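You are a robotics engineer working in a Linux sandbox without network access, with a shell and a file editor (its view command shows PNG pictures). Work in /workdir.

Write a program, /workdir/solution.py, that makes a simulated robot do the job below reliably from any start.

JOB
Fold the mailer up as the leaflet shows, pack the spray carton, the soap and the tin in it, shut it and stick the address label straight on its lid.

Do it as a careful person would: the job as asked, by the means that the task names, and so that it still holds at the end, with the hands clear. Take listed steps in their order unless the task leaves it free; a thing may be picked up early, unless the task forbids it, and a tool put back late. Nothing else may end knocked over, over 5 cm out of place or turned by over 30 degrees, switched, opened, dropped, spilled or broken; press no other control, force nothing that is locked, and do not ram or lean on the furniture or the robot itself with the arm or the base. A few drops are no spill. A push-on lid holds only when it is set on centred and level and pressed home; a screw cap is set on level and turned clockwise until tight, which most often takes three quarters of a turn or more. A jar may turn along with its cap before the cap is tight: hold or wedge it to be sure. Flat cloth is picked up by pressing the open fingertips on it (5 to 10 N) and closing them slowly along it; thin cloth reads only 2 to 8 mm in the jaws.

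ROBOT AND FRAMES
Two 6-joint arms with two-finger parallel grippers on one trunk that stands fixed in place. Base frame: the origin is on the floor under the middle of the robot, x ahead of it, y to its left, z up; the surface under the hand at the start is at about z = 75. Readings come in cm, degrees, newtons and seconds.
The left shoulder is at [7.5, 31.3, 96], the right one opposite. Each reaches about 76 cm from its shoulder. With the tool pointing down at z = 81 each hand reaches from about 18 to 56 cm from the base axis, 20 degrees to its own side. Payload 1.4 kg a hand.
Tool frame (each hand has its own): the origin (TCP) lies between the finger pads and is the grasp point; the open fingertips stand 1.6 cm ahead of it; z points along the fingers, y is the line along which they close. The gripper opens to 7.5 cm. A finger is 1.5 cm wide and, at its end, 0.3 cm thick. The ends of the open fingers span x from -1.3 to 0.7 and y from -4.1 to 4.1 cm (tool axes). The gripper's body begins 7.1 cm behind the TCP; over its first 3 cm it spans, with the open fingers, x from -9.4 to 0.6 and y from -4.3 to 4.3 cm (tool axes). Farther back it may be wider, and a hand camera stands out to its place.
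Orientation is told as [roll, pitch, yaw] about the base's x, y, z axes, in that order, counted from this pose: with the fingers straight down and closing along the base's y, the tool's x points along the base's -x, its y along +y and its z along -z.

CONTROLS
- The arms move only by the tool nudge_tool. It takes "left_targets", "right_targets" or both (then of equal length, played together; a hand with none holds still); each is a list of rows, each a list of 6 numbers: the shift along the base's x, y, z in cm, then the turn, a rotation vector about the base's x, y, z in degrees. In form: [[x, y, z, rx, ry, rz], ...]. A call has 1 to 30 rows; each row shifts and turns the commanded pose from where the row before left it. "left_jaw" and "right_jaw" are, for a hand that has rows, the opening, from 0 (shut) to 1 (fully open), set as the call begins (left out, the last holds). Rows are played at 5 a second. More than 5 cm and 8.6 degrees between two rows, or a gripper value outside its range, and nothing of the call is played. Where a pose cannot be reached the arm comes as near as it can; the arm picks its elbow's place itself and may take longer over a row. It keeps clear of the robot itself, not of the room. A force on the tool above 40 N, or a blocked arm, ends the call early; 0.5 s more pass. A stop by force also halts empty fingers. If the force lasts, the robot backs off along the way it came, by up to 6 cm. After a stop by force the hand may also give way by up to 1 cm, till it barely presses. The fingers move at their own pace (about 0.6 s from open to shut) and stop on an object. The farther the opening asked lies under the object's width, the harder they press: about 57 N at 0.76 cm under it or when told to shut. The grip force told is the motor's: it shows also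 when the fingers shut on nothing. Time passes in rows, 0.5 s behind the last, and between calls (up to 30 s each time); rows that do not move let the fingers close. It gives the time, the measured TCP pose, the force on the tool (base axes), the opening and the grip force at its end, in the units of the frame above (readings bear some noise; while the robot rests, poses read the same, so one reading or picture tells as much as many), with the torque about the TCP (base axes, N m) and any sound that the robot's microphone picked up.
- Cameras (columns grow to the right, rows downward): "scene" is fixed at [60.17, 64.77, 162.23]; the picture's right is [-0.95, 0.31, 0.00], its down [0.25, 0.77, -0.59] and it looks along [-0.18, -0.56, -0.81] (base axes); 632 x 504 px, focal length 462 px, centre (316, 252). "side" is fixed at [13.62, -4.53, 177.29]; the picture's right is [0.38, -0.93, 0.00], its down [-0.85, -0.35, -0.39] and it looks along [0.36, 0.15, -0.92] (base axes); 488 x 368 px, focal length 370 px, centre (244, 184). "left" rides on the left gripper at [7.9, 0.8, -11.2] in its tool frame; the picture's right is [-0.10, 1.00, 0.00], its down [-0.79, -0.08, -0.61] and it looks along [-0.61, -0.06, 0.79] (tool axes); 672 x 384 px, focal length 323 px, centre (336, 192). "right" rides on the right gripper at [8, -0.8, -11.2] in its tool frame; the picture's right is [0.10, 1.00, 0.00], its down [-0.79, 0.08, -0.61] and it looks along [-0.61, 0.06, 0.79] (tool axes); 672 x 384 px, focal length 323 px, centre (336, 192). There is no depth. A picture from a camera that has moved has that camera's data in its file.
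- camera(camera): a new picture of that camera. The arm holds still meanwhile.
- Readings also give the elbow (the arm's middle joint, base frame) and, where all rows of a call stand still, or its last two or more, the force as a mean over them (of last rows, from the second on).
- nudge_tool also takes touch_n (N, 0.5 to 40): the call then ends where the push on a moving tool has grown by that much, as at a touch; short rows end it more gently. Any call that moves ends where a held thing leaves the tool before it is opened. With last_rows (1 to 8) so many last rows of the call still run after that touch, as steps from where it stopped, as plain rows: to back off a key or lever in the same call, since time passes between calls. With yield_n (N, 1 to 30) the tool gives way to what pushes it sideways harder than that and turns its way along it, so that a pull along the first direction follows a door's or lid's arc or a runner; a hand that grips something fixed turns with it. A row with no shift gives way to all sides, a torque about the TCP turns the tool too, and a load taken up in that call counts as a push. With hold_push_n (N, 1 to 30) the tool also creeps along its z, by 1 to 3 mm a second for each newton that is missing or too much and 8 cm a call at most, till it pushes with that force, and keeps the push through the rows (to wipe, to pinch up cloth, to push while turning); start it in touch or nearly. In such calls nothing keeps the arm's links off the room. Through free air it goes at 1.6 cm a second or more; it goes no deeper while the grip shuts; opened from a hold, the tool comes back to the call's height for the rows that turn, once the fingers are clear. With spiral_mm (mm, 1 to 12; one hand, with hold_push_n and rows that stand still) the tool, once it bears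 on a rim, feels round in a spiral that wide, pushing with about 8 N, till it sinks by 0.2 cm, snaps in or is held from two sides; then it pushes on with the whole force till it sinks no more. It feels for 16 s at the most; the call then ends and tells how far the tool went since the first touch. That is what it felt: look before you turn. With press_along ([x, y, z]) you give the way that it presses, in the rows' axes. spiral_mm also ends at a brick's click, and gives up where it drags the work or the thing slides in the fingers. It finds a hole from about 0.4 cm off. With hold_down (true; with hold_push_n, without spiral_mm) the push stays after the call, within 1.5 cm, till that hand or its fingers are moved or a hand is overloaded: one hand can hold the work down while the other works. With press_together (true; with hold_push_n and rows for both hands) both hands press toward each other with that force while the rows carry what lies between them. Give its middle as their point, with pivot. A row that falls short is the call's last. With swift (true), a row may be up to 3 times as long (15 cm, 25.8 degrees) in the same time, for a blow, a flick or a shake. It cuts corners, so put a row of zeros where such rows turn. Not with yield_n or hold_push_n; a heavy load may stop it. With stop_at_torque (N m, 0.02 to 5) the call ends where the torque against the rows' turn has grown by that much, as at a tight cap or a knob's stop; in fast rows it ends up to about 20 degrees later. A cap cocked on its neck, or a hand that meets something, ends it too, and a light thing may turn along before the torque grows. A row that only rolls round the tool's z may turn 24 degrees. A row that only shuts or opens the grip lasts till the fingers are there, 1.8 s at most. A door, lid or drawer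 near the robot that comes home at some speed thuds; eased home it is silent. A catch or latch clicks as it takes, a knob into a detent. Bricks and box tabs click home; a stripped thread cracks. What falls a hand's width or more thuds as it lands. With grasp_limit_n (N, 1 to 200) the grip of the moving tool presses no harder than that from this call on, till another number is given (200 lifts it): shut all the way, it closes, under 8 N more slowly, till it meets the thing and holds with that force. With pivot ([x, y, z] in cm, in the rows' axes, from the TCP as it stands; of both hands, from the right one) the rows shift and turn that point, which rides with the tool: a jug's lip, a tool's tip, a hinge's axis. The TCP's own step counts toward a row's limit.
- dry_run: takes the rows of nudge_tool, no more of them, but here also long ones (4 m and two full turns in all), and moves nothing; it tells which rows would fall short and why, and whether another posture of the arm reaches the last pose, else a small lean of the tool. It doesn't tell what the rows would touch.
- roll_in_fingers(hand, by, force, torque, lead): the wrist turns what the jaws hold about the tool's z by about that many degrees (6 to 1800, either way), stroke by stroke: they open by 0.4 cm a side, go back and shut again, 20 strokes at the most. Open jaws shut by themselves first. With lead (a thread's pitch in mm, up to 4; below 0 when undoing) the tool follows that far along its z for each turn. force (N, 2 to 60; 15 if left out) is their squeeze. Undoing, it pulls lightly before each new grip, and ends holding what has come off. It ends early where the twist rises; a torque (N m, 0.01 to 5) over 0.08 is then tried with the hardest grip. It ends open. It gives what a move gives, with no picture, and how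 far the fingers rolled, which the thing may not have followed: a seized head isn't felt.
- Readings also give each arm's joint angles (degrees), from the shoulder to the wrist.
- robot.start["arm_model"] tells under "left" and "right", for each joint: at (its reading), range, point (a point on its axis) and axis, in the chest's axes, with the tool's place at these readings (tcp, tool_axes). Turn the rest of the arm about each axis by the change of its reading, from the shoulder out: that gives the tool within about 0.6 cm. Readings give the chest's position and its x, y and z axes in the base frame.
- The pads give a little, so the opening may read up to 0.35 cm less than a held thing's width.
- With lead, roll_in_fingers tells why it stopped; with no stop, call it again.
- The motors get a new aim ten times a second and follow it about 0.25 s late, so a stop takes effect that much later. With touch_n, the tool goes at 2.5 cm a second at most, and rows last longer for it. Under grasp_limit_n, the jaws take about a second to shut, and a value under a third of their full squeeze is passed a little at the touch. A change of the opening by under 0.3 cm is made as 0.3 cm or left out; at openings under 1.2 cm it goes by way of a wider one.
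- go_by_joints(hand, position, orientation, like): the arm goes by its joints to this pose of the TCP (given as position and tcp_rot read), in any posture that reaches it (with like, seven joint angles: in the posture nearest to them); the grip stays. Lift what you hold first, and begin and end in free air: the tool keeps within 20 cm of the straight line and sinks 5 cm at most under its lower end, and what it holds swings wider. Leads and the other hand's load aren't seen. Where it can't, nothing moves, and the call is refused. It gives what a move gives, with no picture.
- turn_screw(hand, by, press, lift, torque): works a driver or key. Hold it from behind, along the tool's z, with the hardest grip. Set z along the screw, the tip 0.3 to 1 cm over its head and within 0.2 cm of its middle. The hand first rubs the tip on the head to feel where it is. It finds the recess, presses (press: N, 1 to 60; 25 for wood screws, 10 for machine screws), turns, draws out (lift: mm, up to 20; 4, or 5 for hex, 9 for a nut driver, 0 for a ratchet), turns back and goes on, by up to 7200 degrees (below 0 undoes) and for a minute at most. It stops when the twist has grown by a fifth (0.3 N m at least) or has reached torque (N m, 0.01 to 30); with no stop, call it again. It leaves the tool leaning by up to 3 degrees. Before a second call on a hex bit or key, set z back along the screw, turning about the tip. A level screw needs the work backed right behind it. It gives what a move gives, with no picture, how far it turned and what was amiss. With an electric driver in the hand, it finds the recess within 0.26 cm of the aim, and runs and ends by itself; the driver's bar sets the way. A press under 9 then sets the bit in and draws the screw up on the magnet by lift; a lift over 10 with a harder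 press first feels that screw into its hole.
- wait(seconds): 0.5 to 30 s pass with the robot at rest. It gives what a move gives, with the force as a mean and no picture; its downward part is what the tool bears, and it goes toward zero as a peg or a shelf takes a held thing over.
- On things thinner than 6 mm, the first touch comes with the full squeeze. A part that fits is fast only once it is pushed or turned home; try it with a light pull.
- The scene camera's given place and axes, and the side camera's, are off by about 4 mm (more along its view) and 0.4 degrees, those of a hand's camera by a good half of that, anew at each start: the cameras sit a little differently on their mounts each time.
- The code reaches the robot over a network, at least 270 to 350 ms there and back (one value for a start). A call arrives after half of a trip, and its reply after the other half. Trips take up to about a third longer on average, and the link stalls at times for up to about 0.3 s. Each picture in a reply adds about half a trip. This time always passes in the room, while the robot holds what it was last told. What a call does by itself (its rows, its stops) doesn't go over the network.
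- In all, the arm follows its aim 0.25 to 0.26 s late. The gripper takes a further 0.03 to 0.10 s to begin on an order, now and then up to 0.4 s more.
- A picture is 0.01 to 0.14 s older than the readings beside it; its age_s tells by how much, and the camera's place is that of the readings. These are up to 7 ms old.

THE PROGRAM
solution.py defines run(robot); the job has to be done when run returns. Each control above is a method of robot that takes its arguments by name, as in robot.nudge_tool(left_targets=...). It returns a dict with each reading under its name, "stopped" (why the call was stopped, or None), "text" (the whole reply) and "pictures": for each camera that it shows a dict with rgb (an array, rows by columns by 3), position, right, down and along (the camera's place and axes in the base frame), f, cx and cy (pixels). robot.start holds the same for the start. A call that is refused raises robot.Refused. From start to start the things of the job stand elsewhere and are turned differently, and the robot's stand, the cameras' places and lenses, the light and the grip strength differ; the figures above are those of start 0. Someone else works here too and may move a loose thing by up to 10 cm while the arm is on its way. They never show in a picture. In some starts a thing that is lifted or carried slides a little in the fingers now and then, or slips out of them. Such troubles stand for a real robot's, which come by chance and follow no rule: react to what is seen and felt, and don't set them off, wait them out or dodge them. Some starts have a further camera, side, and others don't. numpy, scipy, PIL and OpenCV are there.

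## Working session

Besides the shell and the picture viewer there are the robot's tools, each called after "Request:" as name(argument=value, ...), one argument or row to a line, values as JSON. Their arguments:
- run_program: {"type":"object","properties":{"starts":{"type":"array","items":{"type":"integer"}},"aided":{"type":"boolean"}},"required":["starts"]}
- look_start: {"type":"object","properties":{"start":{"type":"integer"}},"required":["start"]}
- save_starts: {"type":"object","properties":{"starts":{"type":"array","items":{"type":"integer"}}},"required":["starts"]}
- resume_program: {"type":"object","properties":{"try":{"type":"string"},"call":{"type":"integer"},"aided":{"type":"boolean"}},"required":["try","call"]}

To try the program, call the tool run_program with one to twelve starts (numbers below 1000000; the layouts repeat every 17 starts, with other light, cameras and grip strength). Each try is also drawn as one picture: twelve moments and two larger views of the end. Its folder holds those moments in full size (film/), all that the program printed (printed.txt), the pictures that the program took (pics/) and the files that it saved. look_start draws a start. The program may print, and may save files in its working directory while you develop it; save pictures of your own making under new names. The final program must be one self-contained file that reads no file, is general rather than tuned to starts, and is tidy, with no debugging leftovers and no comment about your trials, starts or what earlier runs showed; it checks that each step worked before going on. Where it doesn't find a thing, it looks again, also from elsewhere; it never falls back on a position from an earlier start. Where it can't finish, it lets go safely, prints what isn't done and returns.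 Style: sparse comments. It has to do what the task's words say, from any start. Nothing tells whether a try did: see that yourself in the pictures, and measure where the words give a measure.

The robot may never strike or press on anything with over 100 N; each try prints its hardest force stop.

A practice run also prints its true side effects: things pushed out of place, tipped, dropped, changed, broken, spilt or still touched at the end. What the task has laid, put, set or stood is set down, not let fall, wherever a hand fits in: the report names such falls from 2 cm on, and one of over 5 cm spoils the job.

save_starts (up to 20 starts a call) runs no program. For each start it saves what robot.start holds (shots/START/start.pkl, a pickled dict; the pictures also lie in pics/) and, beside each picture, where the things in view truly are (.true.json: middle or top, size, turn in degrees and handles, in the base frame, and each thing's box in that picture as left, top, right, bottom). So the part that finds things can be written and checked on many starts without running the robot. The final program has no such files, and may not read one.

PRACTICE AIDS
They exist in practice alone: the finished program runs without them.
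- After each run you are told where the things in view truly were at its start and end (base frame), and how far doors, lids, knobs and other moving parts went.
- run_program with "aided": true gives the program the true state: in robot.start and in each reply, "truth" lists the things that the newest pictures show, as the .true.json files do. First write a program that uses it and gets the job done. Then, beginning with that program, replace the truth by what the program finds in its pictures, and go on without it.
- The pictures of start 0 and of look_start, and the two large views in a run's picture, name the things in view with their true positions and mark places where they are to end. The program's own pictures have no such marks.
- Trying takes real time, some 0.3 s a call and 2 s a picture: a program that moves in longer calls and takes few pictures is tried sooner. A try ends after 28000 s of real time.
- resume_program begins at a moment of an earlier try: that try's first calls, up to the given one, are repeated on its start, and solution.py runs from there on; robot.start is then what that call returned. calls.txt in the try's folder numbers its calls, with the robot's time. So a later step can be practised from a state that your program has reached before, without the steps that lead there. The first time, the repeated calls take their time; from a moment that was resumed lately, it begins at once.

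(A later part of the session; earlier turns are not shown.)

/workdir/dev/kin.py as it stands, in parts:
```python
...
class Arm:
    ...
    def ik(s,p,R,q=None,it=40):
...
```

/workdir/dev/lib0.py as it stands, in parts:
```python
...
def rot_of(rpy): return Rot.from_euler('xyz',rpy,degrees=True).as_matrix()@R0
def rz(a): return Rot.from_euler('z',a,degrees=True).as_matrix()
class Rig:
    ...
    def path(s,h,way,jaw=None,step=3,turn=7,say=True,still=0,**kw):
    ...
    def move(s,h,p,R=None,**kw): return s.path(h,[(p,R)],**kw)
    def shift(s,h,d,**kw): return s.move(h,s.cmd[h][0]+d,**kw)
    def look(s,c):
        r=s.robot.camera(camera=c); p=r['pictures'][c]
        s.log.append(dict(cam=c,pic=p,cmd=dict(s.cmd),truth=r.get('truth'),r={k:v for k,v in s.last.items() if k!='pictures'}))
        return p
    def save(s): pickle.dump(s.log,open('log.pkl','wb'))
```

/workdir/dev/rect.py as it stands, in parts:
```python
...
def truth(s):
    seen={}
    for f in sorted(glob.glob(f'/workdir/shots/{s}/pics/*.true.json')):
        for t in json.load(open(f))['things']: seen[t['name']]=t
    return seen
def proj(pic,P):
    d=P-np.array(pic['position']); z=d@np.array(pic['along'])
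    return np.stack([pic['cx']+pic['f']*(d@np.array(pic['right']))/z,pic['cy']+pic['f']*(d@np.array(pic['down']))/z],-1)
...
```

View /tmp/m.png

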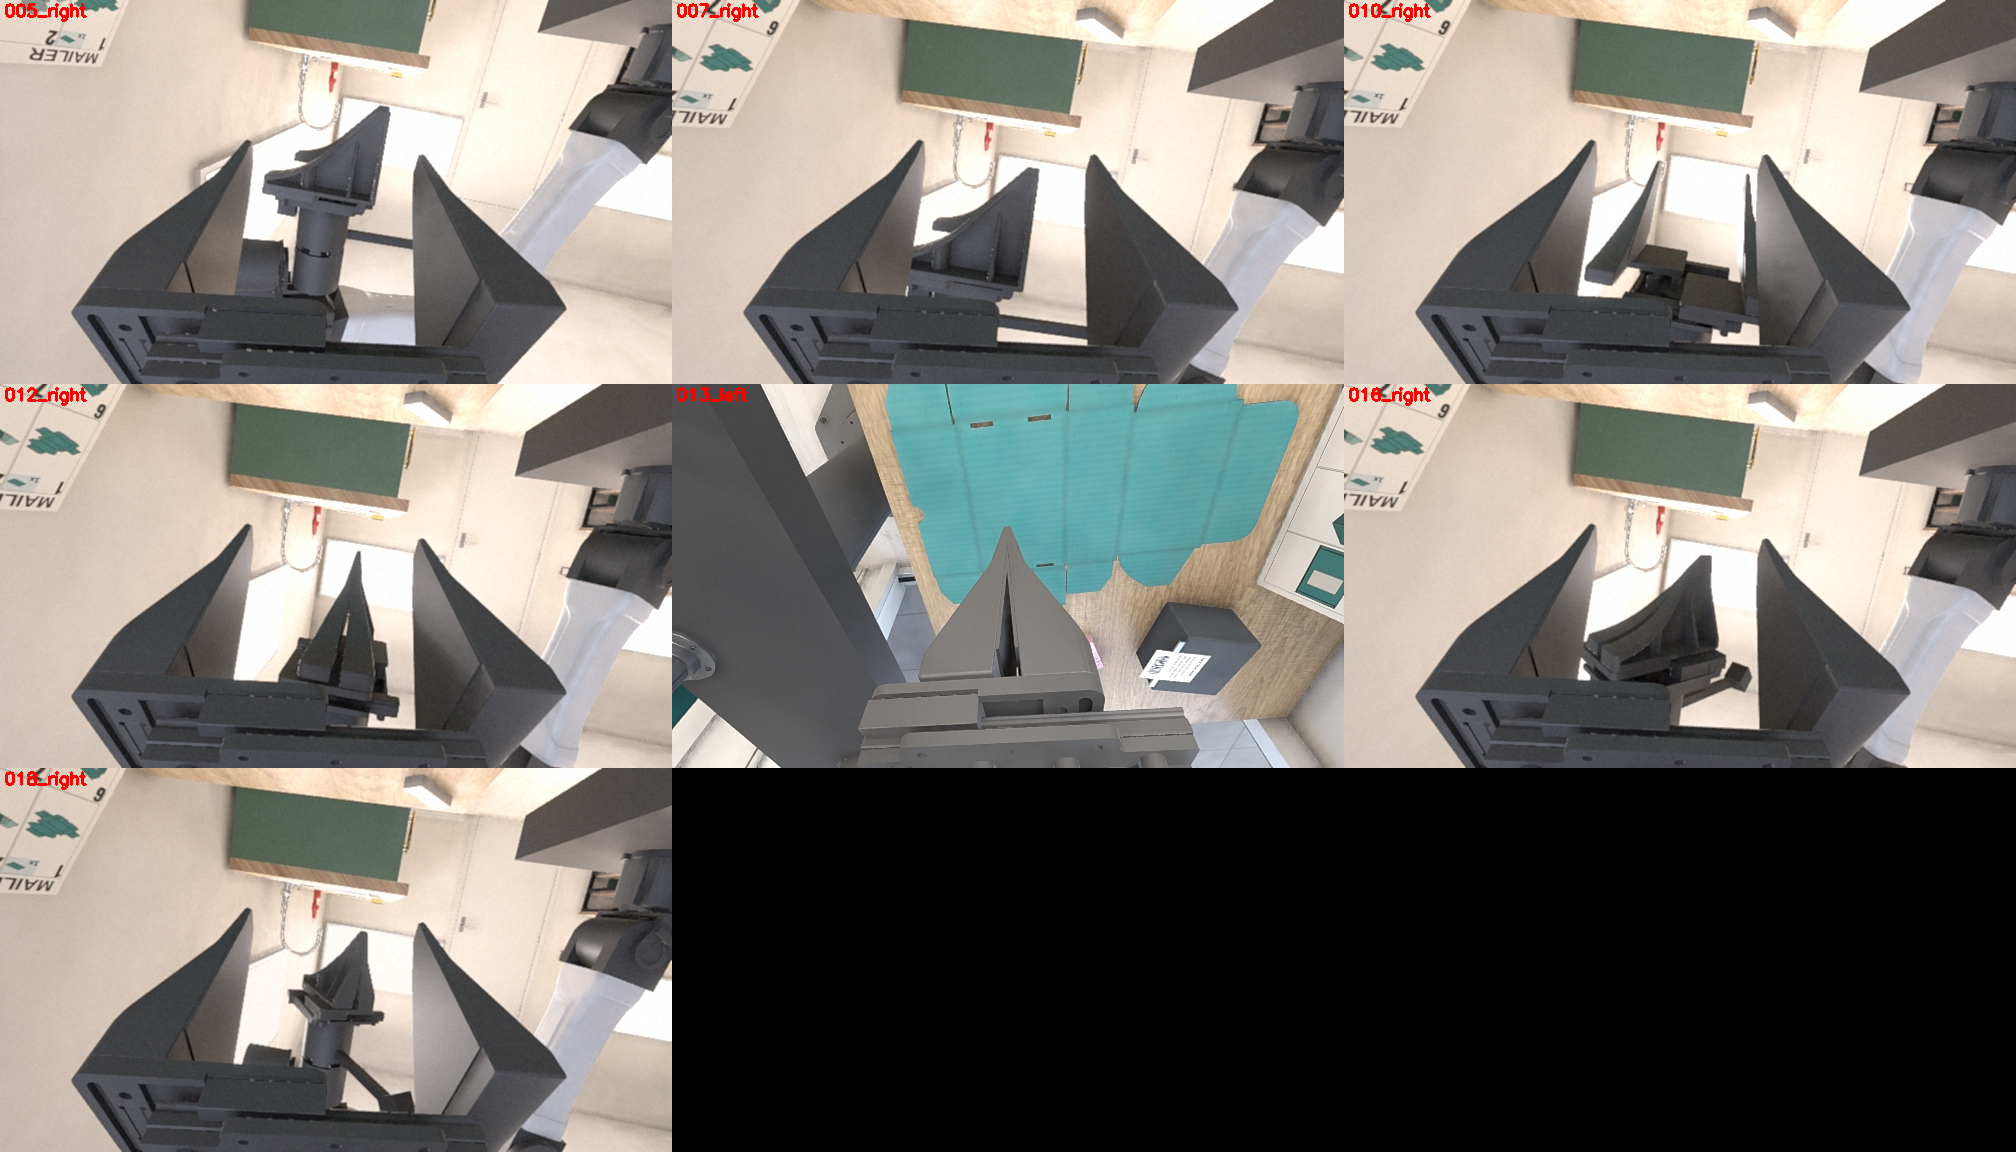

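```bash
cd /workdir; cat > /tmp/f.py <<'EOF'
import sys; sys.path.insert(0,'/workdir/dev')
from rect import *; from kin import rot_of
L=pickle.load(open('runs/003_start16/log.pkl','rb'))
P=[e for e in L if 'cam' in e]
def view(e,fn,ar,br,ppc=40):
    p=np.array(e['r']['left_position']);R=rot_of(e['r']['left_tcp_rot'])
    A,B=np.meshgrid(np.arange(ar[0],ar[1],1/ppc),np.arange(br[0],br[1],1/ppc))
    X=np.stack(fn(A,B),-1)@R.T+p
    px=proj(e['pic'],X).astype(np.float32)-.5
    im=cv2.remap(e['pic']['rgb'],px[...,0],px[...,1],cv2.INTER_CUBIC)
    im=(255*(im/255.)**.55).astype(np.uint8)
    for a in range(ar[0],ar[1]):
        for b in range(br[0],br[1]):
            cv2.circle(im,(int((a-ar[0])*ppc),int((b-br[0])*ppc)),2 if a==0 or b==0 else 1,(255,0,0),-1)
    return im
a=view(P[0],lambda A,B:(A,0*A-4.2,B),(-12,6),(-14,4))
b=view(P[3],lambda A,B:(0*A+0.5,A,B),(-6,6),(-14,4))
c=view(P[4],lambda A,B:(0*A+0.6,A,B),(-6,6),(-14,4))
Image.fromarray(np.hstack([a,b,c])).save('/tmp/a.png')
EOF
python3 /tmp/f.py
```

```text
(no output)
```

View /tmp/a.png

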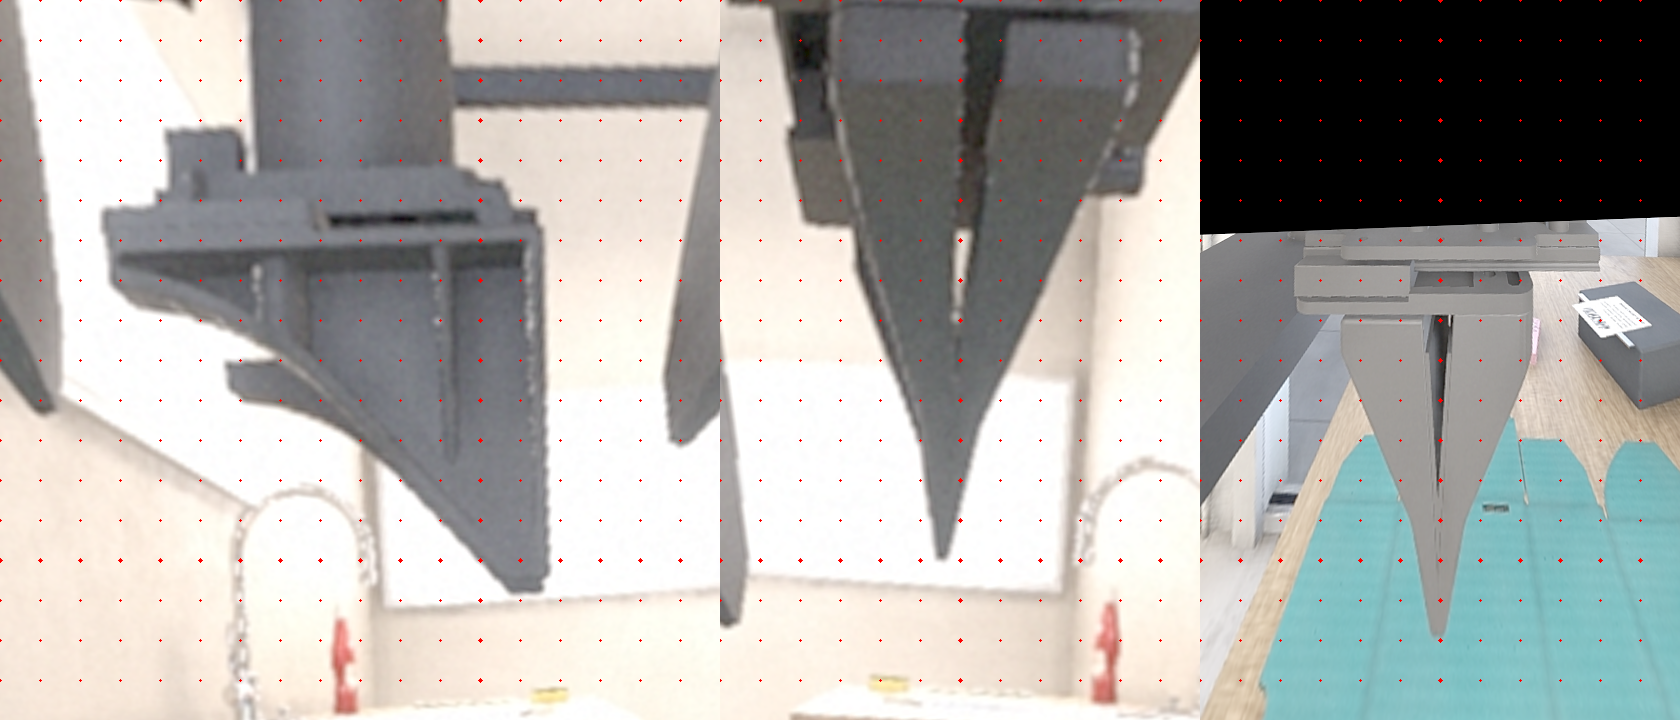

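```bash
cd /workdir; cat > dev/e2.py <<'EOF'
import sys; sys.path.insert(0,'/workdir/dev')
from lib0 import *
from kin import Arm
def run(robot):
    g=Rig(robot); T={t['name']:t for t in robot.start['truth']}
    c=np.array(T['mailer']['centre'])
    rng=np.random.default_rng(1)
    g.move('left',[25,42,100],rot_of([0,0,0]),jaw=0); g.move('right',[25,-42,100],rot_of([0,0,0]),jaw=0)
    g.look('scene'); g.look('side')
    for h,sg in(('right',-1),('left',1)):
        arm=Arm(robot.start,h); n=0
        while n<16:
            p=np.array([c[0]+rng.uniform(-12,12),c[1]+sg*rng.uniform(-5,18),rng.uniform(83,93)])
            R=rz(-sg*rng.uniform(-25,110))@rot_of([rng.uniform(-15,15),rng.uniform(-30,15),0])
            q,e=arm.ik(p,R,[45,30,80,60,90,0] if sg<0 else [-45,30,80,60,90,0])
            if e>.1 or q[2]<25: continue
            n+=1
            g.move(h,p,R,say=False); g.look(h)
        g.move(h,[c[0],c[1]+sg*5,82],rot_of([0,0,-sg*60]))
        g.move(h,[c[0],c[1]+sg*5,78.5],step=1); g.look(h)
        for k in range(10):
            g.shift(h,[0,0,-.3],still=2)
        g.look(h)
        g.shift(h,[0,0,3])
        g.shift(h,[0,0,-3],step=.3,touch_n=4)
        g.shift(h,[0,0,0])
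        g.shift(h,[0,0,2])
        g.move(h,[25,sg*42,100],rot_of([0,0,0]))
    g.save()
EOF
cp dev/e2.py solution.py
```

```text
(no output)
```

Request:
run_program(
  starts=[8,16],
  aided=true,
)

```text
start 8: the program ran to its end; ended at 164 s after 106 calls; force stops 0; side effects: none; picture: runs/004_start8/film.png
truly, at the start (base frame, cm): mailer middle [35.7, 1.1, 75.1], turned -94.0 degrees; spray carton middle [59.0, 26.3, 75.9], turned 156.0 degrees; mailer inside top [36.1, 1.1, 75.3], turned -94.0 degrees; soap middle [39.8, -31.9, 75.8], turned 88.0 degrees; tin middle [43.0, 31.1, 75.8], turned 151.0 degrees; address label middle [53.4, -26.9, 82.5], turned -92.0 degrees; mailer left front ear middle [27.7, 13.8, 75.1], turned to -0.0 degrees (shut 90.0, open 0.0); mailer right outer wall middle [34.7, -12.2, 75.1], turned to -0.0 degrees (shut 90.0, open 0.0); mailer right wall top middle [34.4, -15.9, 75.1], turned to 0.0 degrees (shut 90.0, open 0.0); mailer right front ear middle [25.9, -10.2, 75.1], turned to -0.0 degrees (shut 90.0, open 0.0); mailer left outer wall middle [36.7, 14.4, 75.1], turned to -0.0 degrees (shut 90.0, open 0.0); mailer right inner wall middle [34.2, -19.6, 75.1], turned to 0.0 degrees (shut 90.0, open 0.0); mailer left wall top middle [37.0, 18.1, 75.1], turned to 0.0 degrees (shut 90.0, open 0.0); mailer front wall middle [26.7, 1.8, 75.1], turned to -0.0 degrees (shut 90.0, open 0.0); mailer left inner wall middle [37.3, 21.9, 75.1], turned to 0.0 degrees (shut 90.0, open 0.0); mailer right back ear middle [43.8, -11.5, 75.1], turned to 0.0 degrees (shut 90.0, open 0.0)
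truly, at the end (base frame, cm): mailer middle [35.7, 1.1, 75.1], turned -94.0 degrees; spray carton middle [59.0, 26.3, 75.9], turned 156.0 degrees; mailer inside top [36.1, 1.1, 75.3], turned -94.0 degrees; soap middle [39.8, -31.9, 75.8], turned 88.0 degrees; tin middle [43.0, 31.1, 75.8], turned 151.0 degrees; address label middle [53.4, -26.9, 82.5], turned -92.0 degrees; mailer left inner wall middle [37.3, 21.9, 75.2], turned to -0.0 degrees (shut 90.0, open 0.0); mailer right inner wall middle [34.2, -19.6, 75.1], turned to -0.0 degrees (shut 90.0, open 0.0); mailer left wall top middle [37.0, 18.1, 75.2], turned to -0.0 degrees (shut 90.0, open 0.0); mailer left front ear middle [27.7, 13.8, 75.2], turned to 0.0 degrees (shut 90.0, open 0.0); mailer right wall top middle [34.4, -15.9, 75.2], turned to -0.0 degrees (shut 90.0, open 0.0); mailer left outer wall middle [36.7, 14.4, 75.2], turned to 0.0 degrees (shut 90.0, open 0.0); mailer right outer wall middle [34.7, -12.2, 75.1], turned to 0.0 degrees (shut 90.0, open 0.0); mailer right front ear middle [25.9, -10.2, 75.2], turned to 0.0 degrees (shut 90.0, open 0.0); label feeder middle [57.7, -27.0, 78.7], turned -92.0 degrees; mailer left back ear middle [45.6, 12.4, 75.2], turned to 0.0 degrees (shut 90.0, open 0.0)
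truly, parts that move: mailer left front ear turns from 90 (shut) to 0 (open) degrees: -0 at the start, -0 to -0 on the way, 0 at the end; mailer right outer wall turns from 90 (shut) to 0 (open) degrees: -0 at the start, -0 to -0 on the way, 0 at the end; mailer right wall top turns from 90 (shut) to 0 (open) degrees: 0 at the start, 0 to 0 on the way, -0 at the end; mailer right front ear turns from 90 (shut) to 0 (open) degrees: -0 at the start, -0 to -0 on the way, 0 at the end; mailer left outer wall turns from 90 (shut) to 0 (open) degrees: -0 at the start, -0 to -0 on the way, 0 at the end; mailer right inner wall turns from 90 (shut) to 0 (open) degrees: 0 at the start, 0 to 0 on the way, -0 at the end; mailer left wall top turns from 90 (shut) to 0 (open) degrees: 0 at the start, 0 to 0 on the way, -0 at the end; mailer front wall turns from 90 (shut) to 0 (open) degrees: -0 at the start, -0 to -0 on the way, 0 at the end
 -0.6, -1.5] gap 0.0  
81.7 r cmd [35.7 -3.9 75.5] got [35.71, -3.65, 76.94] [-0.7, -0.7, 60.1] F [-0.4, 0.4, 0.9] gap 0.0 stopped in row 11 (right hand): the force on the tool changed by as much as was asked; the commanded pose now lies on the row's line, as far along as the tool got 
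82.7 r cmd [35.71 -3.65 76.94] got [35.71, -3.64, 76.94] [-0.7, -0.7, 60.1] F [-0.5, 0.3, 1.0] gap 0.0  
83.8 r cmd [35.71 -3.65 78.94] got [35.24, -4.16, 77.98] [-0.3, 0.7, 60.1] F [0.0, -0.5, -2.4] gap 0.0  
87.8 r cmd [ 25. -42. 100.] got [24.72, -41.96, 99.97] [-0.3, 0.0, 0.0] F [-1.9, 2.6, -2.2] gap 0.0  
136.6 l cmd [35.7  6.1 82. ] got [35.31, 6.01, 82.39] [0.1, -0.9, -59.5] F [-4.3, 2.5, -0.2] gap 0.0  
138.3 l cmd [35.7  6.1 78.5] got [35.51, 5.79, 79.2] [0.2, -1.1, -59.5] F [0.4, 0.0, 1.0] gap 0.0  
140.3 l cmd [35.7  6.1 78.2] got [35.52, 5.79, 78.91] [0.2, -1.1, -59.5] F [1.1, -0.7, 0.9] gap 0.0  
141.7 l cmd [35.7  6.1 77.9] got [35.58, 5.79, 78.58] [0.2, -1.2, -59.5] F [-0.3, -1.0, 0.6] gap 0.0  
143.2 l cmd [35.7  6.1 77.6] got [35.57, 5.81, 78.28] [0.2, -1.2, -59.5] F [0.2, -0.9, 1.7] gap 0.0  
144.6 l cmd [35.7  6.1 77.3] got [35.51, 5.83, 77.94] [0.2, -1.1, -59.5] F [0.4, -1.1, 1.6] gap 0.0  
146.1 l cmd [35.7  6.1 77. ] got [35.55, 5.76, 77.7] [0.2, -1.2, -59.5] F [-0.9, -0.6, 1.2] gap 0.0  
147.5 l cmd [35.7  6.1 76.7] got [35.54, 5.75, 77.3] [0.2, -1.1, -59.5] F [0.0, -0.5, 0.5] gap 0.0  
148.9 l cmd [35.7  6.1 76.4] got [35.6, 5.76, 77.04] [0.2, -1.1, -59.5] F [-0.1, 0.1, 1.3] gap 0.0  
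150.4 l cmd [35.7  6.1 76.1] got [35.62, 5.77, 77.0] [0.2, -1.2, -59.5] F [0.0, 0.2, 3.5] gap 0.0  
151.8 l cmd [35.7  6.1 75.8] got [35.61, 5.73, 77.0] [0.2, -1.2, -59.5] F [0.1, -0.1, 6.2] gap 0.0  
153.3 l cmd [35.7  6.1 75.5] got [35.62, 5.75, 76.99] [0.2, -1.2, -59.5] F [-0.6, -0.7, 6.4] gap 0.0  
155.0 l cmd [35.7  6.1 78.5] got [35.0, 6.31, 77.93] [-0.3, 0.5, -59.5] F [0.9, -1.0, -1.8] gap 0.0  
157.9 l cmd [35.7  6.1 75.5] got [35.55, 5.76, 77.05] [0.2, -1.2, -59.5] F [-0.9, 0.3, 1.4] gap 0.0 stopped in row 10 (left hand): the force on the tool changed by as much as was asked; the commanded pose now lies on the row's line, as far along as the tool got 
159.0 l cmd [35.55  5.76 77.05] got [35.56, 5.76, 77.05] [0.2, -1.2, -59.5] F [-0.7, -0.3, 0.6] gap 0.0  
160.0 l cmd [35.55  5.76 79.05] got [35.13, 6.07, 78.24] [-0.2, 0.0, -59.6] F [-0.5, -0.1, -1.7] gap 0.0  
163.9 l cmd [ 25.  42. 100.] got [24.79, 41.83, 99.81] [0.1, 0.0, -0.1] F [-3.7, -2.1, -2.9] gap 0.0

start 16: the program ran to its end; ended at 170 s after 106 calls; force stops 0; side effects: none; picture: runs/004_start16/film.png
truly, at the start (base frame, cm): mailer middle [36.9, 9.1, 75.1], turned -91.0 degrees; spray carton middle [30.1, 49.3, 75.9], turned 126.0 degrees; mailer inside top [37.3, 9.0, 75.3], turned -91.0 degrees; soap middle [45.5, -19.0, 75.8], turned -72.0 degrees; tin middle [46.0, 37.8, 75.8], turned 163.0 degrees; address label middle [56.8, -15.0, 82.5], turned -106.0 degrees; mailer right front ear middle [27.9, -2.9, 75.1], turned to -0.0 degrees (shut 90.0, open 0.0); mailer right outer wall middle [36.8, -4.2, 75.1], turned to -0.0 degrees (shut 90.0, open 0.0); mailer right wall top middle [36.8, -8.0, 75.1], turned to 0.0 degrees (shut 90.0, open 0.0); mailer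 right inner wall middle [36.7, -11.8, 75.1], turned to 0.0 degrees (shut 90.0, open 0.0); mailer front wall middle [27.9, 9.1, 75.1], turned to 0.0 degrees (shut 90.0, open 0.0); mailer left front ear middle [28.1, 21.1, 75.1], turned to -0.0 degrees (shut 90.0, open 0.0); mailer right back ear middle [45.8, -3.0, 75.1], turned to 0.0 degrees (shut 90.0, open 0.0); mailer left wall top middle [37.1, 26.1, 75.1], turned to 0.0 degrees (shut 90.0, open 0.0); mailer left outer wall middle [37.0, 22.4, 75.1], turned to -0.0 degrees (shut 90.0, open 0.0); mailer left inner wall middle [37.1, 29.9, 75.1], turned to 0.0 degrees (shut 90.0, open 0.0)
truly, at the end (base frame, cm): mailer middle [36.9, 9.1, 75.1], turned -91.0 degrees; spray carton middle [30.1, 49.3, 75.9], turned 126.0 degrees; mailer inside top [37.3, 9.1, 75.3], turned -91.0 degrees; soap middle [45.5, -19.0, 75.8], turned -72.0 degrees; tin middle [46.0, 37.8, 75.8], turned 163.0 degrees; address label middle [56.8, -15.0, 82.5], turned -106.0 degrees; mailer left inner wall middle [37.1, 29.9, 75.2], turned to -0.0 degrees (shut 90.0, open 0.0); mailer left wall top middle [37.1, 26.1, 75.2], turned to -0.0 degrees (shut 90.0, open 0.0); mailer left front ear middle [28.1, 21.1, 75.2], turned to 0.0 degrees (shut 90.0, open 0.0); mailer left outer wall middle [37.0, 22.4, 75.2], turned to 0.0 degrees (shut 90.0, open 0.0); mailer left back ear middle [46.0, 21.0, 75.2], turned to 0.0 degrees (shut 90.0, open 0.0); mailer right inner wall middle [36.7, -11.8, 75.2], turned to -0.0 degrees (shut 90.0, open 0.0); mailer front wall middle [27.8, 9.1, 75.2], turned to 0.0 degrees (shut 90.0, open 0.0); mailer right wall top middle [36.8, -8.0, 75.2], turned to -0.0 degrees (shut 90.0, open 0.0); mailer left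 lid wing middle [55.1, 20.2, 75.2], turned to 0.0 degrees (shut 90.0, open 0.0)
truly, parts that move: mailer right front ear turns from 90 (shut) to 0 (open) degrees: -0 at the start, -0 to -0 on the way, 0 at the end; mailer right outer wall turns from 90 (shut) to 0 (open) degrees: -0 at the start, -0 to -0 on the way, 0 at the end; mailer right wall top turns from 90 (shut) to 0 (open) degrees: 0 at the start, 0 to 0 on the way, -0 at the end; mailer right inner wall turns from 90 (shut) to 0 (open) degrees: 0 at the start, 0 to 0 on the way, -0 at the end; mailer front wall turns from 90 (shut) to 0 (open) degrees: 0 at the start, 0 to 0 on the way, 0 at the end; mailer left front ear turns from 90 (shut) to 0 (open) degrees: -0 at the start, -0 to -0 on the way, 0 at the end; mailer right back ear turns from 90 (shut) to 0 (open) degrees: 0 at the start, 0 to 0 on the way, 0 at the end; mailer left wall top turns from 90 (shut) to 0 (open) degrees: 0 at the start, 0 to 0 on the way, -0 at the end
.8, -3.4] gap 0.0  
85.1 r cmd [36.9  4.1 75.5] got [36.43, 3.36, 77.26] [0.6, 1.3, 59.7] F [0.0, 0.3, 1.0] gap 0.0 stopped in row 2 (right hand): the force on the tool changed by as much as was asked; the commanded pose now lies on the row's line, as far along as the tool got 
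86.2 r cmd [36.43  3.36 77.26] got [36.43, 3.36, 77.26] [0.6, 1.3, 59.7] F [1.0, 0.3, -0.1] gap 0.0  
87.2 r cmd [36.43  3.36 79.26] got [35.97, 2.9, 78.12] [0.9, 2.9, 59.8] F [3.5, 3.3, -2.3] gap 0.0  
91.8 r cmd [ 25. -42. 100.] got [24.92, -41.88, 100.06] [-0.5, 0.0, 0.0] F [-2.9, 2.5, -2.4] gap 0.0  
142.7 l cmd [36.9 14.1 82. ] got [36.76, 14.19, 81.71] [0.2, 0.1, -60.2] F [3.2, -2.3, -1.2] gap 0.0  
144.4 l cmd [36.9 14.1 78.5] got [36.75, 14.15, 79.01] [0.5, -0.5, -60.1] F [-2.9, 0.3, 1.9] gap 0.0  
146.5 l cmd [36.9 14.1 78.2] got [36.81, 14.11, 78.68] [0.6, -0.6, -60.1] F [0.1, 0.5, 1.3] gap 0.0  
148.0 l cmd [36.9 14.1 77.9] got [36.86, 14.05, 78.36] [0.6, -0.6, -60.1] F [-0.3, 0.2, 1.4] gap 0.0  
149.5 l cmd [36.9 14.1 77.6] got [36.87, 14.08, 78.03] [0.6, -0.6, -60.1] F [0.2, 0.1, 1.1] gap 0.0  
151.0 l cmd [36.9 14.1 77.3] got [36.9, 14.06, 77.79] [0.6, -0.6, -60.1] F [0.3, -0.1, 2.2] gap 0.0  
152.6 l cmd [36.9 14.1 77. ] got [36.82, 14.09, 77.36] [0.4, -0.3, -60.1] F [-0.7, -0.3, 1.1] gap 0.0  
154.0 l cmd [36.9 14.1 76.7] got [36.94, 14.01, 77.28] [0.6, -0.6, -60.1] F [0.1, 0.1, 1.0] gap 0.0  
155.5 l cmd [36.9 14.1 76.4] got [36.88, 14.04, 76.88] [0.6, -0.6, -60.1] F [1.3, 0.0, 2.1] gap 0.0  
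157.0 l cmd [36.9 14.1 76.1] got [36.87, 14.02, 76.8] [0.6, -0.6, -60.1] F [-0.5, -1.0, 3.7] gap 0.0  
158.5 l cmd [36.9 14.1 75.8] got [36.88, 14.04, 76.77] [0.6, -0.6, -60.1] F [-2.0, 1.5, 5.5] gap 0.0  
160.0 l cmd [36.9 14.1 75.5] got [36.88, 14.05, 76.76] [0.6, -0.6, -60.1] F [-2.7, 1.0, 6.6] gap 0.0  
161.9 l cmd [36.9 14.1 78.5] got [36.07, 14.56, 77.63] [-0.4, 1.2, -60.1] F [0.3, 0.0, -1.8] gap 0.0  
164.2 l cmd [36.9 14.1 75.5] got [36.71, 14.14, 77.34] [0.4, -0.3, -60.1] F [2.0, -1.2, 0.2] gap 0.0 stopped in row 7 (left hand): the force on the tool changed by as much as was asked; the commanded pose now lies on the row's line, as far along as the tool got 
165.4 l cmd [36.71 14.14 77.34] got [36.61, 14.24, 77.38] [0.2, 0.0, -60.0] F [-2.1, 0.3, -0.3] gap 0.0  
166.4 l cmd [36.71 14.14 79.34] got [36.27, 14.43, 78.76] [-0.4, 1.1, -60.0] F [-0.7, -0.5, -2.1] gap 0.0  
169.9 l cmd [ 25.  42. 100.] got [25.09, 42.07, 100.04] [0.3, 0.7, 0.3] F [-2.6, -1.8, -2.0] gap 0.0
```

```bash
cd /workdir; ls runs; cut -c1-230 runs/*_start8/printed.txt
```

```text
002_start0
003_start16
004_start16
004_start8
2.9 l cmd [ 25.  42. 100.] got [24.85, 41.8, 99.96] [0.2, -0.2, 0.0] F [-1.7, -1.5, -2.3] gap 0.0  
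5.8 r cmd [ 25. -42. 100.] got [24.82, -41.87, 99.84] [-0.3, 0.1, -0.1] F [-3.2, 2.2, -4.1] gap 0.0  
60.2 r cmd [35.7 -3.9 82. ] got [35.13, -4.05, 82.56] [-0.4, 0.0, 60.1] F [-3.7, -3.3, -0.3] gap 0.0  
61.9 r cmd [35.7 -3.9 78.5] got [35.64, -3.84, 79.39] [-0.7, -0.7, 60.1] F [-0.5, 0.1, 1.4] gap 0.0  
63.8 r cmd [35.7 -3.9 78.2] got [35.68, -3.82, 79.05] [-0.6, -0.7, 60.1] F [0.1, 0.2, 2.1] gap 0.0  
65.2 r cmd [35.7 -3.9 77.9] got [35.69, -3.77, 78.77] [-0.6, -0.7, 60.1] F [0.2, 0.2, 0.7] gap 0.0  
66.7 r cmd [35.7 -3.9 77.6] got [35.68, -3.82, 78.42] [-0.6, -0.6, 60.1] F [-0.7, -0.6, 0.7] gap 0.0  
68.2 r cmd [35.7 -3.9 77.3] got [35.64, -3.83, 78.15] [-0.6, -0.6, 60.1] F [0.0, 1.0, 1.1] gap 0.0  
69.6 r cmd [35.7 -3.9 77. ] got [35.71, -3.78, 77.93] [-0.6, -0.7, 60.0] F [-0.2, 0.4, 0.9] gap 0.0  
71.0 r cmd [35.7 -3.9 76.7] got [35.68, -3.74, 77.58] [-0.6, -0.6, 60.1] F [-0.2, 0.1, 1.7] gap 0.0  
72.5 r cmd [35.7 -3.9 76.4] got [35.73, -3.72, 77.27] [-0.6, -0.7, 60.1] F [-0.1, 0.0, 1.9] gap 0.0  
74.0 r cmd [35.7 -3.9 76.1] got [35.72, -3.79, 76.94] [-0.6, -0.7, 60.0] F [-0.5, 0.2, 0.5] gap 0.0  
75.4 r cmd [35.7 -3.9 75.8] got [35.71, -3.8, 76.89] [-0.6, -0.6, 60.0] F [-0.9, 1.0, 2.8] gap 0.0  
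76.8 r cmd [35.7 -3.9 75.5] got [35.73, -3.76, 76.86] [-0.6, -0.6, 60.0] F [-1.1, -1.0, 4.8] gap 0.0  
78.6 r cmd [35.7 -3.9 78.5] got [35.03, -4.41, 77.72] [0.1, 1.6, 60.1] F [-0.2, -0.6, -1.5] gap 0.0  
81.7 r cmd [35.7 -3.9 75.5] got [35.71, -3.65, 76.94] [-0.7, -0.7, 60.1] F [-0.4, 0.4, 0.9] gap 0.0 stopped in row 11 (right hand): the force on the tool changed by as much as was asked; the commanded pose now lies on the row's li
82.7 r cmd [35.71 -3.65 76.94] got [35.71, -3.64, 76.94] [-0.7, -0.7, 60.1] F [-0.5, 0.3, 1.0] gap 0.0  
83.8 r cmd [35.71 -3.65 78.94] got [35.24, -4.16, 77.98] [-0.3, 0.7, 60.1] F [0.0, -0.5, -2.4] gap 0.0  
87.8 r cmd [ 25. -42. 100.] got [24.72, -41.96, 99.97] [-0.3, 0.0, 0.0] F [-1.9, 2.6, -2.2] gap 0.0  
136.6 l cmd [35.7  6.1 82. ] got [35.31, 6.01, 82.39] [0.1, -0.9, -59.5] F [-4.3, 2.5, -0.2] gap 0.0  
138.3 l cmd [35.7  6.1 78.5] got [35.51, 5.79, 79.2] [0.2, -1.1, -59.5] F [0.4, 0.0, 1.0] gap 0.0  
140.3 l cmd [35.7  6.1 78.2] got [35.52, 5.79, 78.91] [0.2, -1.1, -59.5] F [1.1, -0.7, 0.9] gap 0.0  
141.7 l cmd [35.7  6.1 77.9] got [35.58, 5.79, 78.58] [0.2, -1.2, -59.5] F [-0.3, -1.0, 0.6] gap 0.0  
143.2 l cmd [35.7  6.1 77.6] got [35.57, 5.81, 78.28] [0.2, -1.2, -59.5] F [0.2, -0.9, 1.7] gap 0.0  
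144.6 l cmd [35.7  6.1 77.3] got [35.51, 5.83, 77.94] [0.2, -1.1, -59.5] F [0.4, -1.1, 1.6] gap 0.0  
146.1 l cmd [35.7  6.1 77. ] got [35.55, 5.76, 77.7] [0.2, -1.2, -59.5] F [-0.9, -0.6, 1.2] gap 0.0  
147.5 l cmd [35.7  6.1 76.7] got [35.54, 5.75, 77.3] [0.2, -1.1, -59.5] F [0.0, -0.5, 0.5] gap 0.0  
148.9 l cmd [35.7  6.1 76.4] got [35.6, 5.76, 77.04] [0.2, -1.1, -59.5] F [-0.1, 0.1, 1.3] gap 0.0  
150.4 l cmd [35.7  6.1 76.1] got [35.62, 5.77, 77.0] [0.2, -1.2, -59.5] F [0.0, 0.2, 3.5] gap 0.0  
151.8 l cmd [35.7  6.1 75.8] got [35.61, 5.73, 77.0] [0.2, -1.2, -59.5] F [0.1, -0.1, 6.2] gap 0.0  
153.3 l cmd [35.7  6.1 75.5] got [35.62, 5.75, 76.99] [0.2, -1.2, -59.5] F [-0.6, -0.7, 6.4] gap 0.0  
155.0 l cmd [35.7  6.1 78.5] got [35.0, 6.31, 77.93] [-0.3, 0.5, -59.5] F [0.9, -1.0, -1.8] gap 0.0  
157.9 l cmd [35.7  6.1 75.5] got [35.55, 5.76, 77.05] [0.2, -1.2, -59.5] F [-0.9, 0.3, 1.4] gap 0.0 stopped in row 10 (left hand): the force on the tool changed by as much as was asked; the commanded pose now lies on the row's lin
159.0 l cmd [35.55  5.76 77.05] got [35.56, 5.76, 77.05] [0.2, -1.2, -59.5] F [-0.7, -0.3, 0.6] gap 0.0  
160.0 l cmd [35.55  5.76 79.05] got [35.13, 6.07, 78.24] [-0.2, 0.0, -59.6] F [-0.5, -0.1, -1.7] gap 0.0  
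163.9 l cmd [ 25.  42. 100.] got [24.79, 41.83, 99.81] [0.1, 0.0, -0.1] F [-3.7, -2.1, -2.9] gap 0.0  
```

```bash
cd /workdir; python3 dev/mont.py 004_start8 3 1 right 10:16
```

```text
/workdir/runs/004_start8 6
```

View /tmp/m.png

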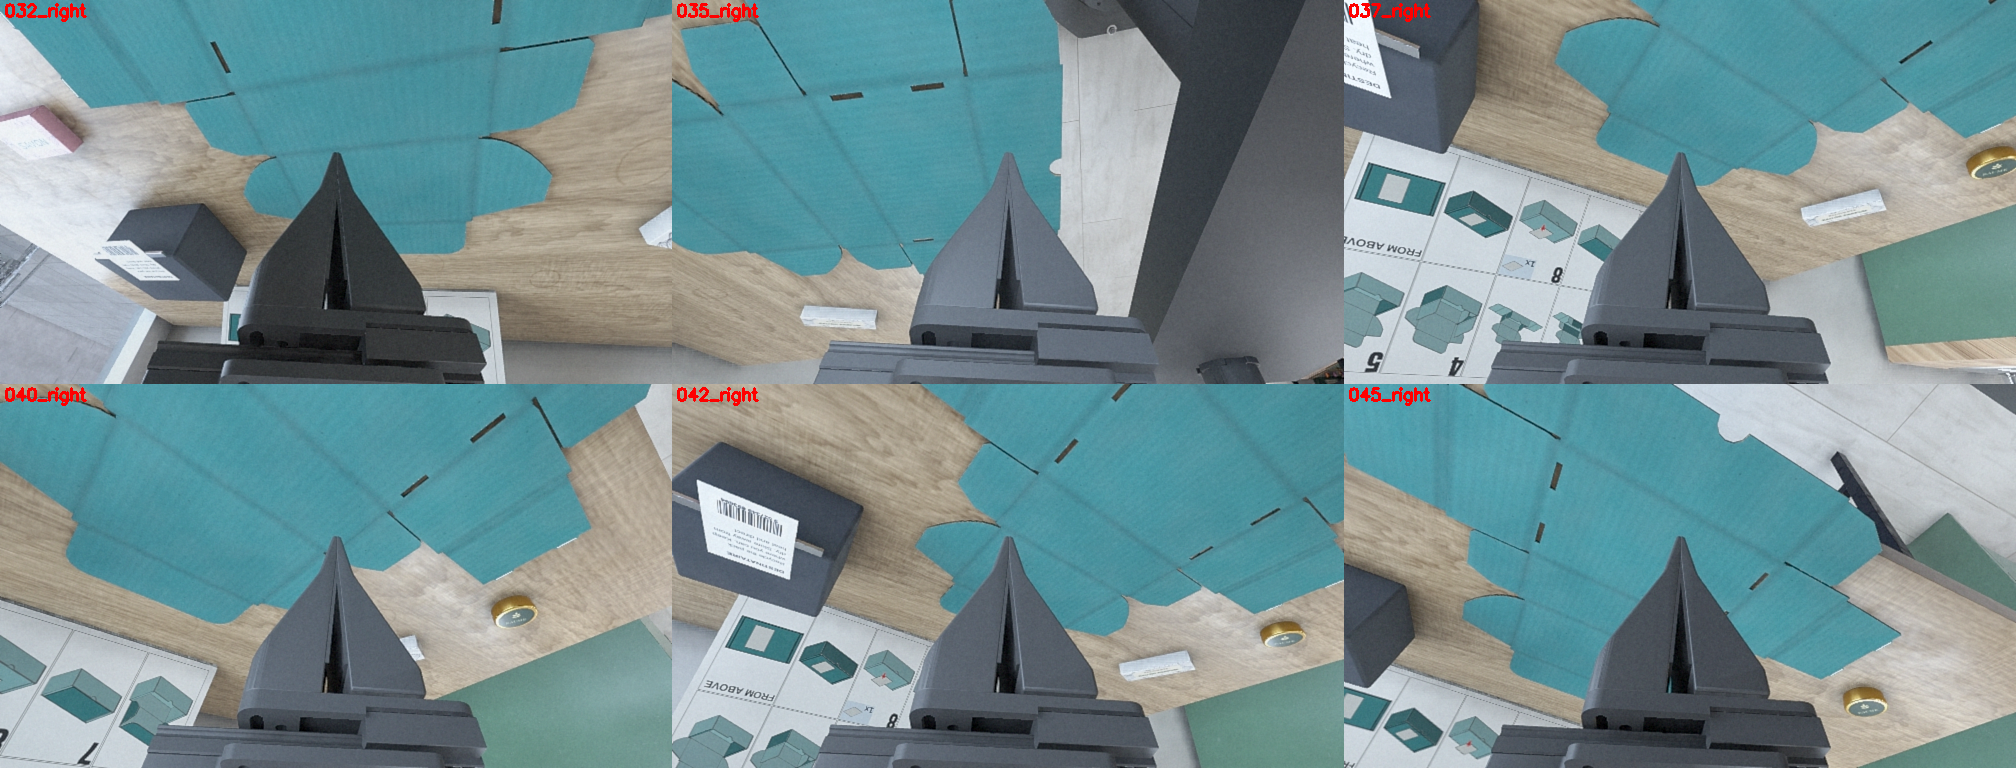

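```bash
cd /workdir; cat > dev/calib.py <<'EOF'
import sys; sys.path.insert(0,'/workdir/dev')
from rect import *; from kin import *
from scipy.optimize import least_squares
from scipy import ndimage as ndi
HALF=[(-11.45,0),(-11.7,.7),(-12.5,1.1),(-12.5,9.48),(-12.35,9.48),(-12.2,12.1),(-10.8,14.55),(-6.3,14.55),(-5.9,14.3),None,(-5.7,14.8),(-5.7,16.73),(-5.4,16.73),(-5.1,24.),(5.1,24.),(5.4,16.73),(5.7,16.73),(5.7,14.8),None,
(5.9,14.3),(6.3,14.55),(10.8,14.55),(12.2,12.1),(12.3,10.2),None,(13.,10.2),(14.,11.9),(15.5,13.4),(17.3,14.6),(20.6,14.6),(22.7,8.75),(23.5,8.7),(23.5,8.3),(28,8.2),(29.2,7.6),(29.65,6.4),(29.65,0)]
def samples(H=HALF,ds=.4):
    P=[];N=[];I=[]
    for i,(a,b) in enumerate(zip(H[:-1],H[1:])):
        if a is None or b is None: continue
        a=np.array(a);b=np.array(b);L=np.linalg.norm(b-a)
        if L<1: continue
        n=int(L/ds); t=(b-a)/L
        for k in range(n):
            p=a+(b-a)*(k+.5)/n
            for sg in(1,-1): P.append([p[0],sg*p[1]]);N.append([-t[1],sg*t[0]]);I.append((i,(k+.5)/n))
    return np.array(P),np.array(N),np.array(I)
def tealness(rgb):
    f=rgb.astype(np.float32); return ((f[...,1]+f[...,2])/2-f[...,0])
def moved(pic,x):
    Q=Rot.from_rotvec(x[3:]).as_matrix(); p=dict(pic)
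    p['position']=np.array(pic['position'])+x[:3]
    for k in('right','down','along'): p[k]=Q@np.array(pic[k])
    return p
def world(P,c,ang,z):
    a=np.radians(ang); return np.c_[c[0]+P[:,0]*np.cos(a)-P[:,1]*np.sin(a),c[1]+P[:,0]*np.sin(a)+P[:,1]*np.cos(a),np.full(len(P),z)]
def fitcam(pic,c,ang,H=HALF,x=None):
    P,N,I=samples(H); X=world(P,c,ang,75.3); Xn=world(P+.05*N,c,ang,75.3)
    T=cv2.GaussianBlur(tealness(pic['rgb']),(0,0),.8); h,w=T.shape
    lev=np.median(T[T>35]) if (T>35).any() else 60
    ranges=(35,25,15,8,4,3,3) if x is None else (4,3,3)
    x=np.zeros(6) if x is None else x
    for rng in ranges:
        cam=moved(pic,x); a=proj(cam,X); b=proj(cam,Xn)
        t=proj(cam,world(P+.05*N[:,::-1]*[1,-1],c,ang,75.3))-a; n=t[:,::-1]*[1,-1]; n/=np.linalg.norm(n,axis=1)[:,None]; n*=np.sign(((b-a)*n).sum(1))[:,None]
        ok=(a[:,0]>3)&(a[:,0]<w-3)&(a[:,1]>3)&(a[:,1]<h-3)&((X-cam['position'])@cam['along']>2)
        s=np.arange(-rng-2,rng+2.01,.5)
        q=a[:,None]+s[None,:,None]*n[:,None]-.5
        v=ndi.map_coordinates(T,[q[...,1],q[...,0]],order=1,mode='nearest')
        gr=v[:,:-4]-v[:,4:]; k=(gr*(1-.4*np.abs(s[2:-2])/rng)).argmax(1); ii=np.arange(len(k))
        ok&=gr[ii,k]>.35*lev
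        kk=np.clip(k,1,gr.shape[1]-2); y0,y1,y2=gr[ii,kk-1],gr[ii,kk],gr[ii,kk+1]
        off=s[2:-2][kk]+.25*np.clip((y0-y2)/np.minimum(y0-2*y1+y2,-1e-3),-2,2)
        tgt=a+off[:,None]*n
        f=lambda x:np.r_[((proj(moved(pic,x),X[ok])-tgt[ok])*n[ok]).sum(1),x[:3]*.3,x[3:]*5]
        x=least_squares(f,x,loss='cauchy',f_scale=max(.5,rng/5)).x
    r=f(x)[:-6]; scale=((b-a)*n).sum(1)/.05
    return x,np.median(np.abs(r)),(np.abs(r)<1.5).sum(),I[ok],-r/scale[ok]
if __name__=='__main__':
    out=[]
    for s in(8,16):
        L=pickle.load(open(f'/workdir/runs/004_start{s}/log.pkl','rb')); m=truth(s)['mailer']
        c=m['centre'];ang=m['yaw']+90
        S=np.zeros((49*25,54*25,3));W=np.zeros((49*25,54*25,1))
        for e in L:
            if 'cam' not in e: continue
            x,med,n,I,r=fitcam(e['pic'],c,ang)
            print(e['cam'],np.round(x[:3],2),np.round(np.degrees(x[3:]),1),round(med,2),n)
            out.append(dict(s=s,e={k:v for k,v in e.items() if k!='pic'},x=x,med=med,n=n,I=I,r=r))
        pickle.dump(out,open('/tmp/cal.pkl','wb'))
    I=np.vstack([o['I'] for o in out]); r=np.concatenate([o['r'] for o in out])
    for i in np.unique(I[:,0]):
        k=I[:,0]==i; print(HALF[int(i)],HALF[int(i)+1],[round(float(np.median(r[k&(I[:,1]>=a)&(I[:,1]<a+.34)])),2) for a in(0,.33,.66)])
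EOF
python3 dev/calib.py 2>/dev/null | awk 'NR<=38 || NR>76'
```

```text
scene [-1.14 -0.78 -0.57] [ 0.2 -0.3  0.6] 0.22 285
side [-0.51  0.08 -0.41] [-0.3 -0.2  0.3] 0.23 409
right [0.29 0.13 0.08] [-1.1 -0.6  1.2] 0.41 231
right [-0.28 -0.24 -0.58] [-1.2 -0.6  1.6] 0.25 163
right [ 0.17 -0.05 -0.08] [-1.6 -0.5  1.2] 0.3 261
right [-0.   -0.17 -0.53] [-0.8 -1.1  1.7] 0.45 266
right [-0.23  0.13 -0.48] [-1.4 -0.9  1.8] 0.26 232
right [0.3  0.11 0.05] [-1.2 -0.7  1.4] 0.35 256
right [ 0.43 -0.29 -0.  ] [-0.9 -1.2  1.6] 0.26 133
right [ 0.43 -0.23 -0.01] [-1.4 -0.9  2.1] 0.39 135
right [0.3  0.4  0.19] [-1.4 -0.9  1.6] 0.27 182
right [ 0.01 -0.07 -0.5 ] [-1.2 -0.5  1.5] 0.24 170
right [-0.2  -0.28 -0.61] [-1.2 -0.5  1.7] 0.39 190
right [0.24 0.14 0.08] [-1.6 -1.2  1.2] 0.2 153
right [-0.34  0.34 -0.25] [-1.8 -0.7  1.1] 0.28 182
right [ 0.04 -0.38 -0.38] [-1.2 -1.   1.4] 0.28 196
right [ 0.06  0.08 -0.28] [-1.3 -0.4  1.4] 0.33 201
right [ 0.09 -0.48 -0.44] [-1.  -0.9  1.6] 0.27 232
right [ 0.1  -0.05 -0.1 ] [-1.2 -0.9  1.8] 0.23 121
right [ 0.16 -0.   -0.01] [-1.4 -0.8  1.9] 0.21 103
left [-0.28  0.35 -0.22] [-1.8  1.7  1.4] 0.3 211
left [-0.67  0.15 -0.44] [-1.7  1.6  1.6] 0.26 227
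left [-0.07 -0.41  0.47] [1.5 1.3 2.4] 0.31 78
left [-0.   -0.16 -0.25] [-1.3  0.6  2.5] 0.4 165
left [-0.4  -0.43 -0.17] [-1.7  1.1  2.1] 0.34 273
left [-0.26  0.17 -0.27] [-1.6  1.8  1.8] 0.36 199
left [-0.16  0.22 -0.37] [-0.8  1.6  1.8] 0.17 134
left [-0.39 -0.25  0.02] [-1.3  1.6  2. ] 0.4 227
left [ 0.02  0.26 -0.2 ] [-1.3  1.5  2.3] 0.26 248
left [-0.46 -0.46  0.01] [-1.6  1.3  2. ] 0.26 149
left [-0.59  0.14 -0.24] [-1.3  1.6  2.5] 0.28 227
left [-0.11  0.77 -0.47] [-1.6  1.2  2.5] 0.16 60
left [-0.64  0.04 -0.25] [-0.9  2.   1.6] 0.19 129
left [-3.11 -2.17 -1.73] [ 2.  -7.   3.4] 0.09 47
left [-0.66  0.32 -0.6 ] [-2.   1.7  1.3] 0.22 235
left [-0.37  0.16 -0.17] [-0.9  2.   1.8] 0.13 160
left [-0.41  0.07 -0.25] [-1.1  1.6  2.1] 0.15 120
left [-0.49  0.1  -0.29] [-1.2  1.5  2.2] 0.11 97
(-12.5, 1.1) (-12.5, 9.48) [0.0, 0.0, 0.0]
(-12.35, 9.48) (-12.2, 12.1) [-0.04, -0.05, -0.05]
(-12.2, 12.1) (-10.8, 14.55) [-0.05, -0.03, -0.03]
(-10.8, 14.55) (-6.3, 14.55) [0.05, 0.05, 0.04]
(-5.7, 14.8) (-5.7, 16.73) [0.09, 0.1, 0.09]
(-5.4, 16.73) (-5.1, 24.0) [-0.0, -0.01, -0.02]
(-5.1, 24.0) (5.1, 24.0) [0.07, -0.03, 0.04]
(5.1, 24.0) (5.4, 16.73) [-0.06, -0.05, -0.05]
(5.7, 16.73) (5.7, 14.8) [0.02, 0.05, 0.05]
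(6.3, 14.55) (10.8, 14.55) [0.07, 0.07, 0.07]
(10.8, 14.55) (12.2, 12.1) [-0.04, -0.04, -0.05]
(12.2, 12.1) (12.3, 10.2) [-0.09, -0.08, -0.08]
(13.0, 10.2) (14.0, 11.9) [-0.05, -0.04, -0.07]
(14.0, 11.9) (15.5, 13.4) [-0.08, -0.06, -0.08]
(15.5, 13.4) (17.3, 14.6) [-0.07, -0.04, -0.02]
(17.3, 14.6) (20.6, 14.6) [0.01, 0.02, 0.02]
(20.6, 14.6) (22.7, 8.75) [0.03, 0.03, 0.02]
(23.5, 8.3) (28, 8.2) [-0.06, -0.03, -0.02]
(28, 8.2) (29.2, 7.6) [-0.06, -0.06, -0.11]
(29.2, 7.6) (29.65, 6.4) [-0.13, -0.04, -0.04]
(29.65, 6.4) (29.65, 0) [-0.01, 0.0, 0.01]
```

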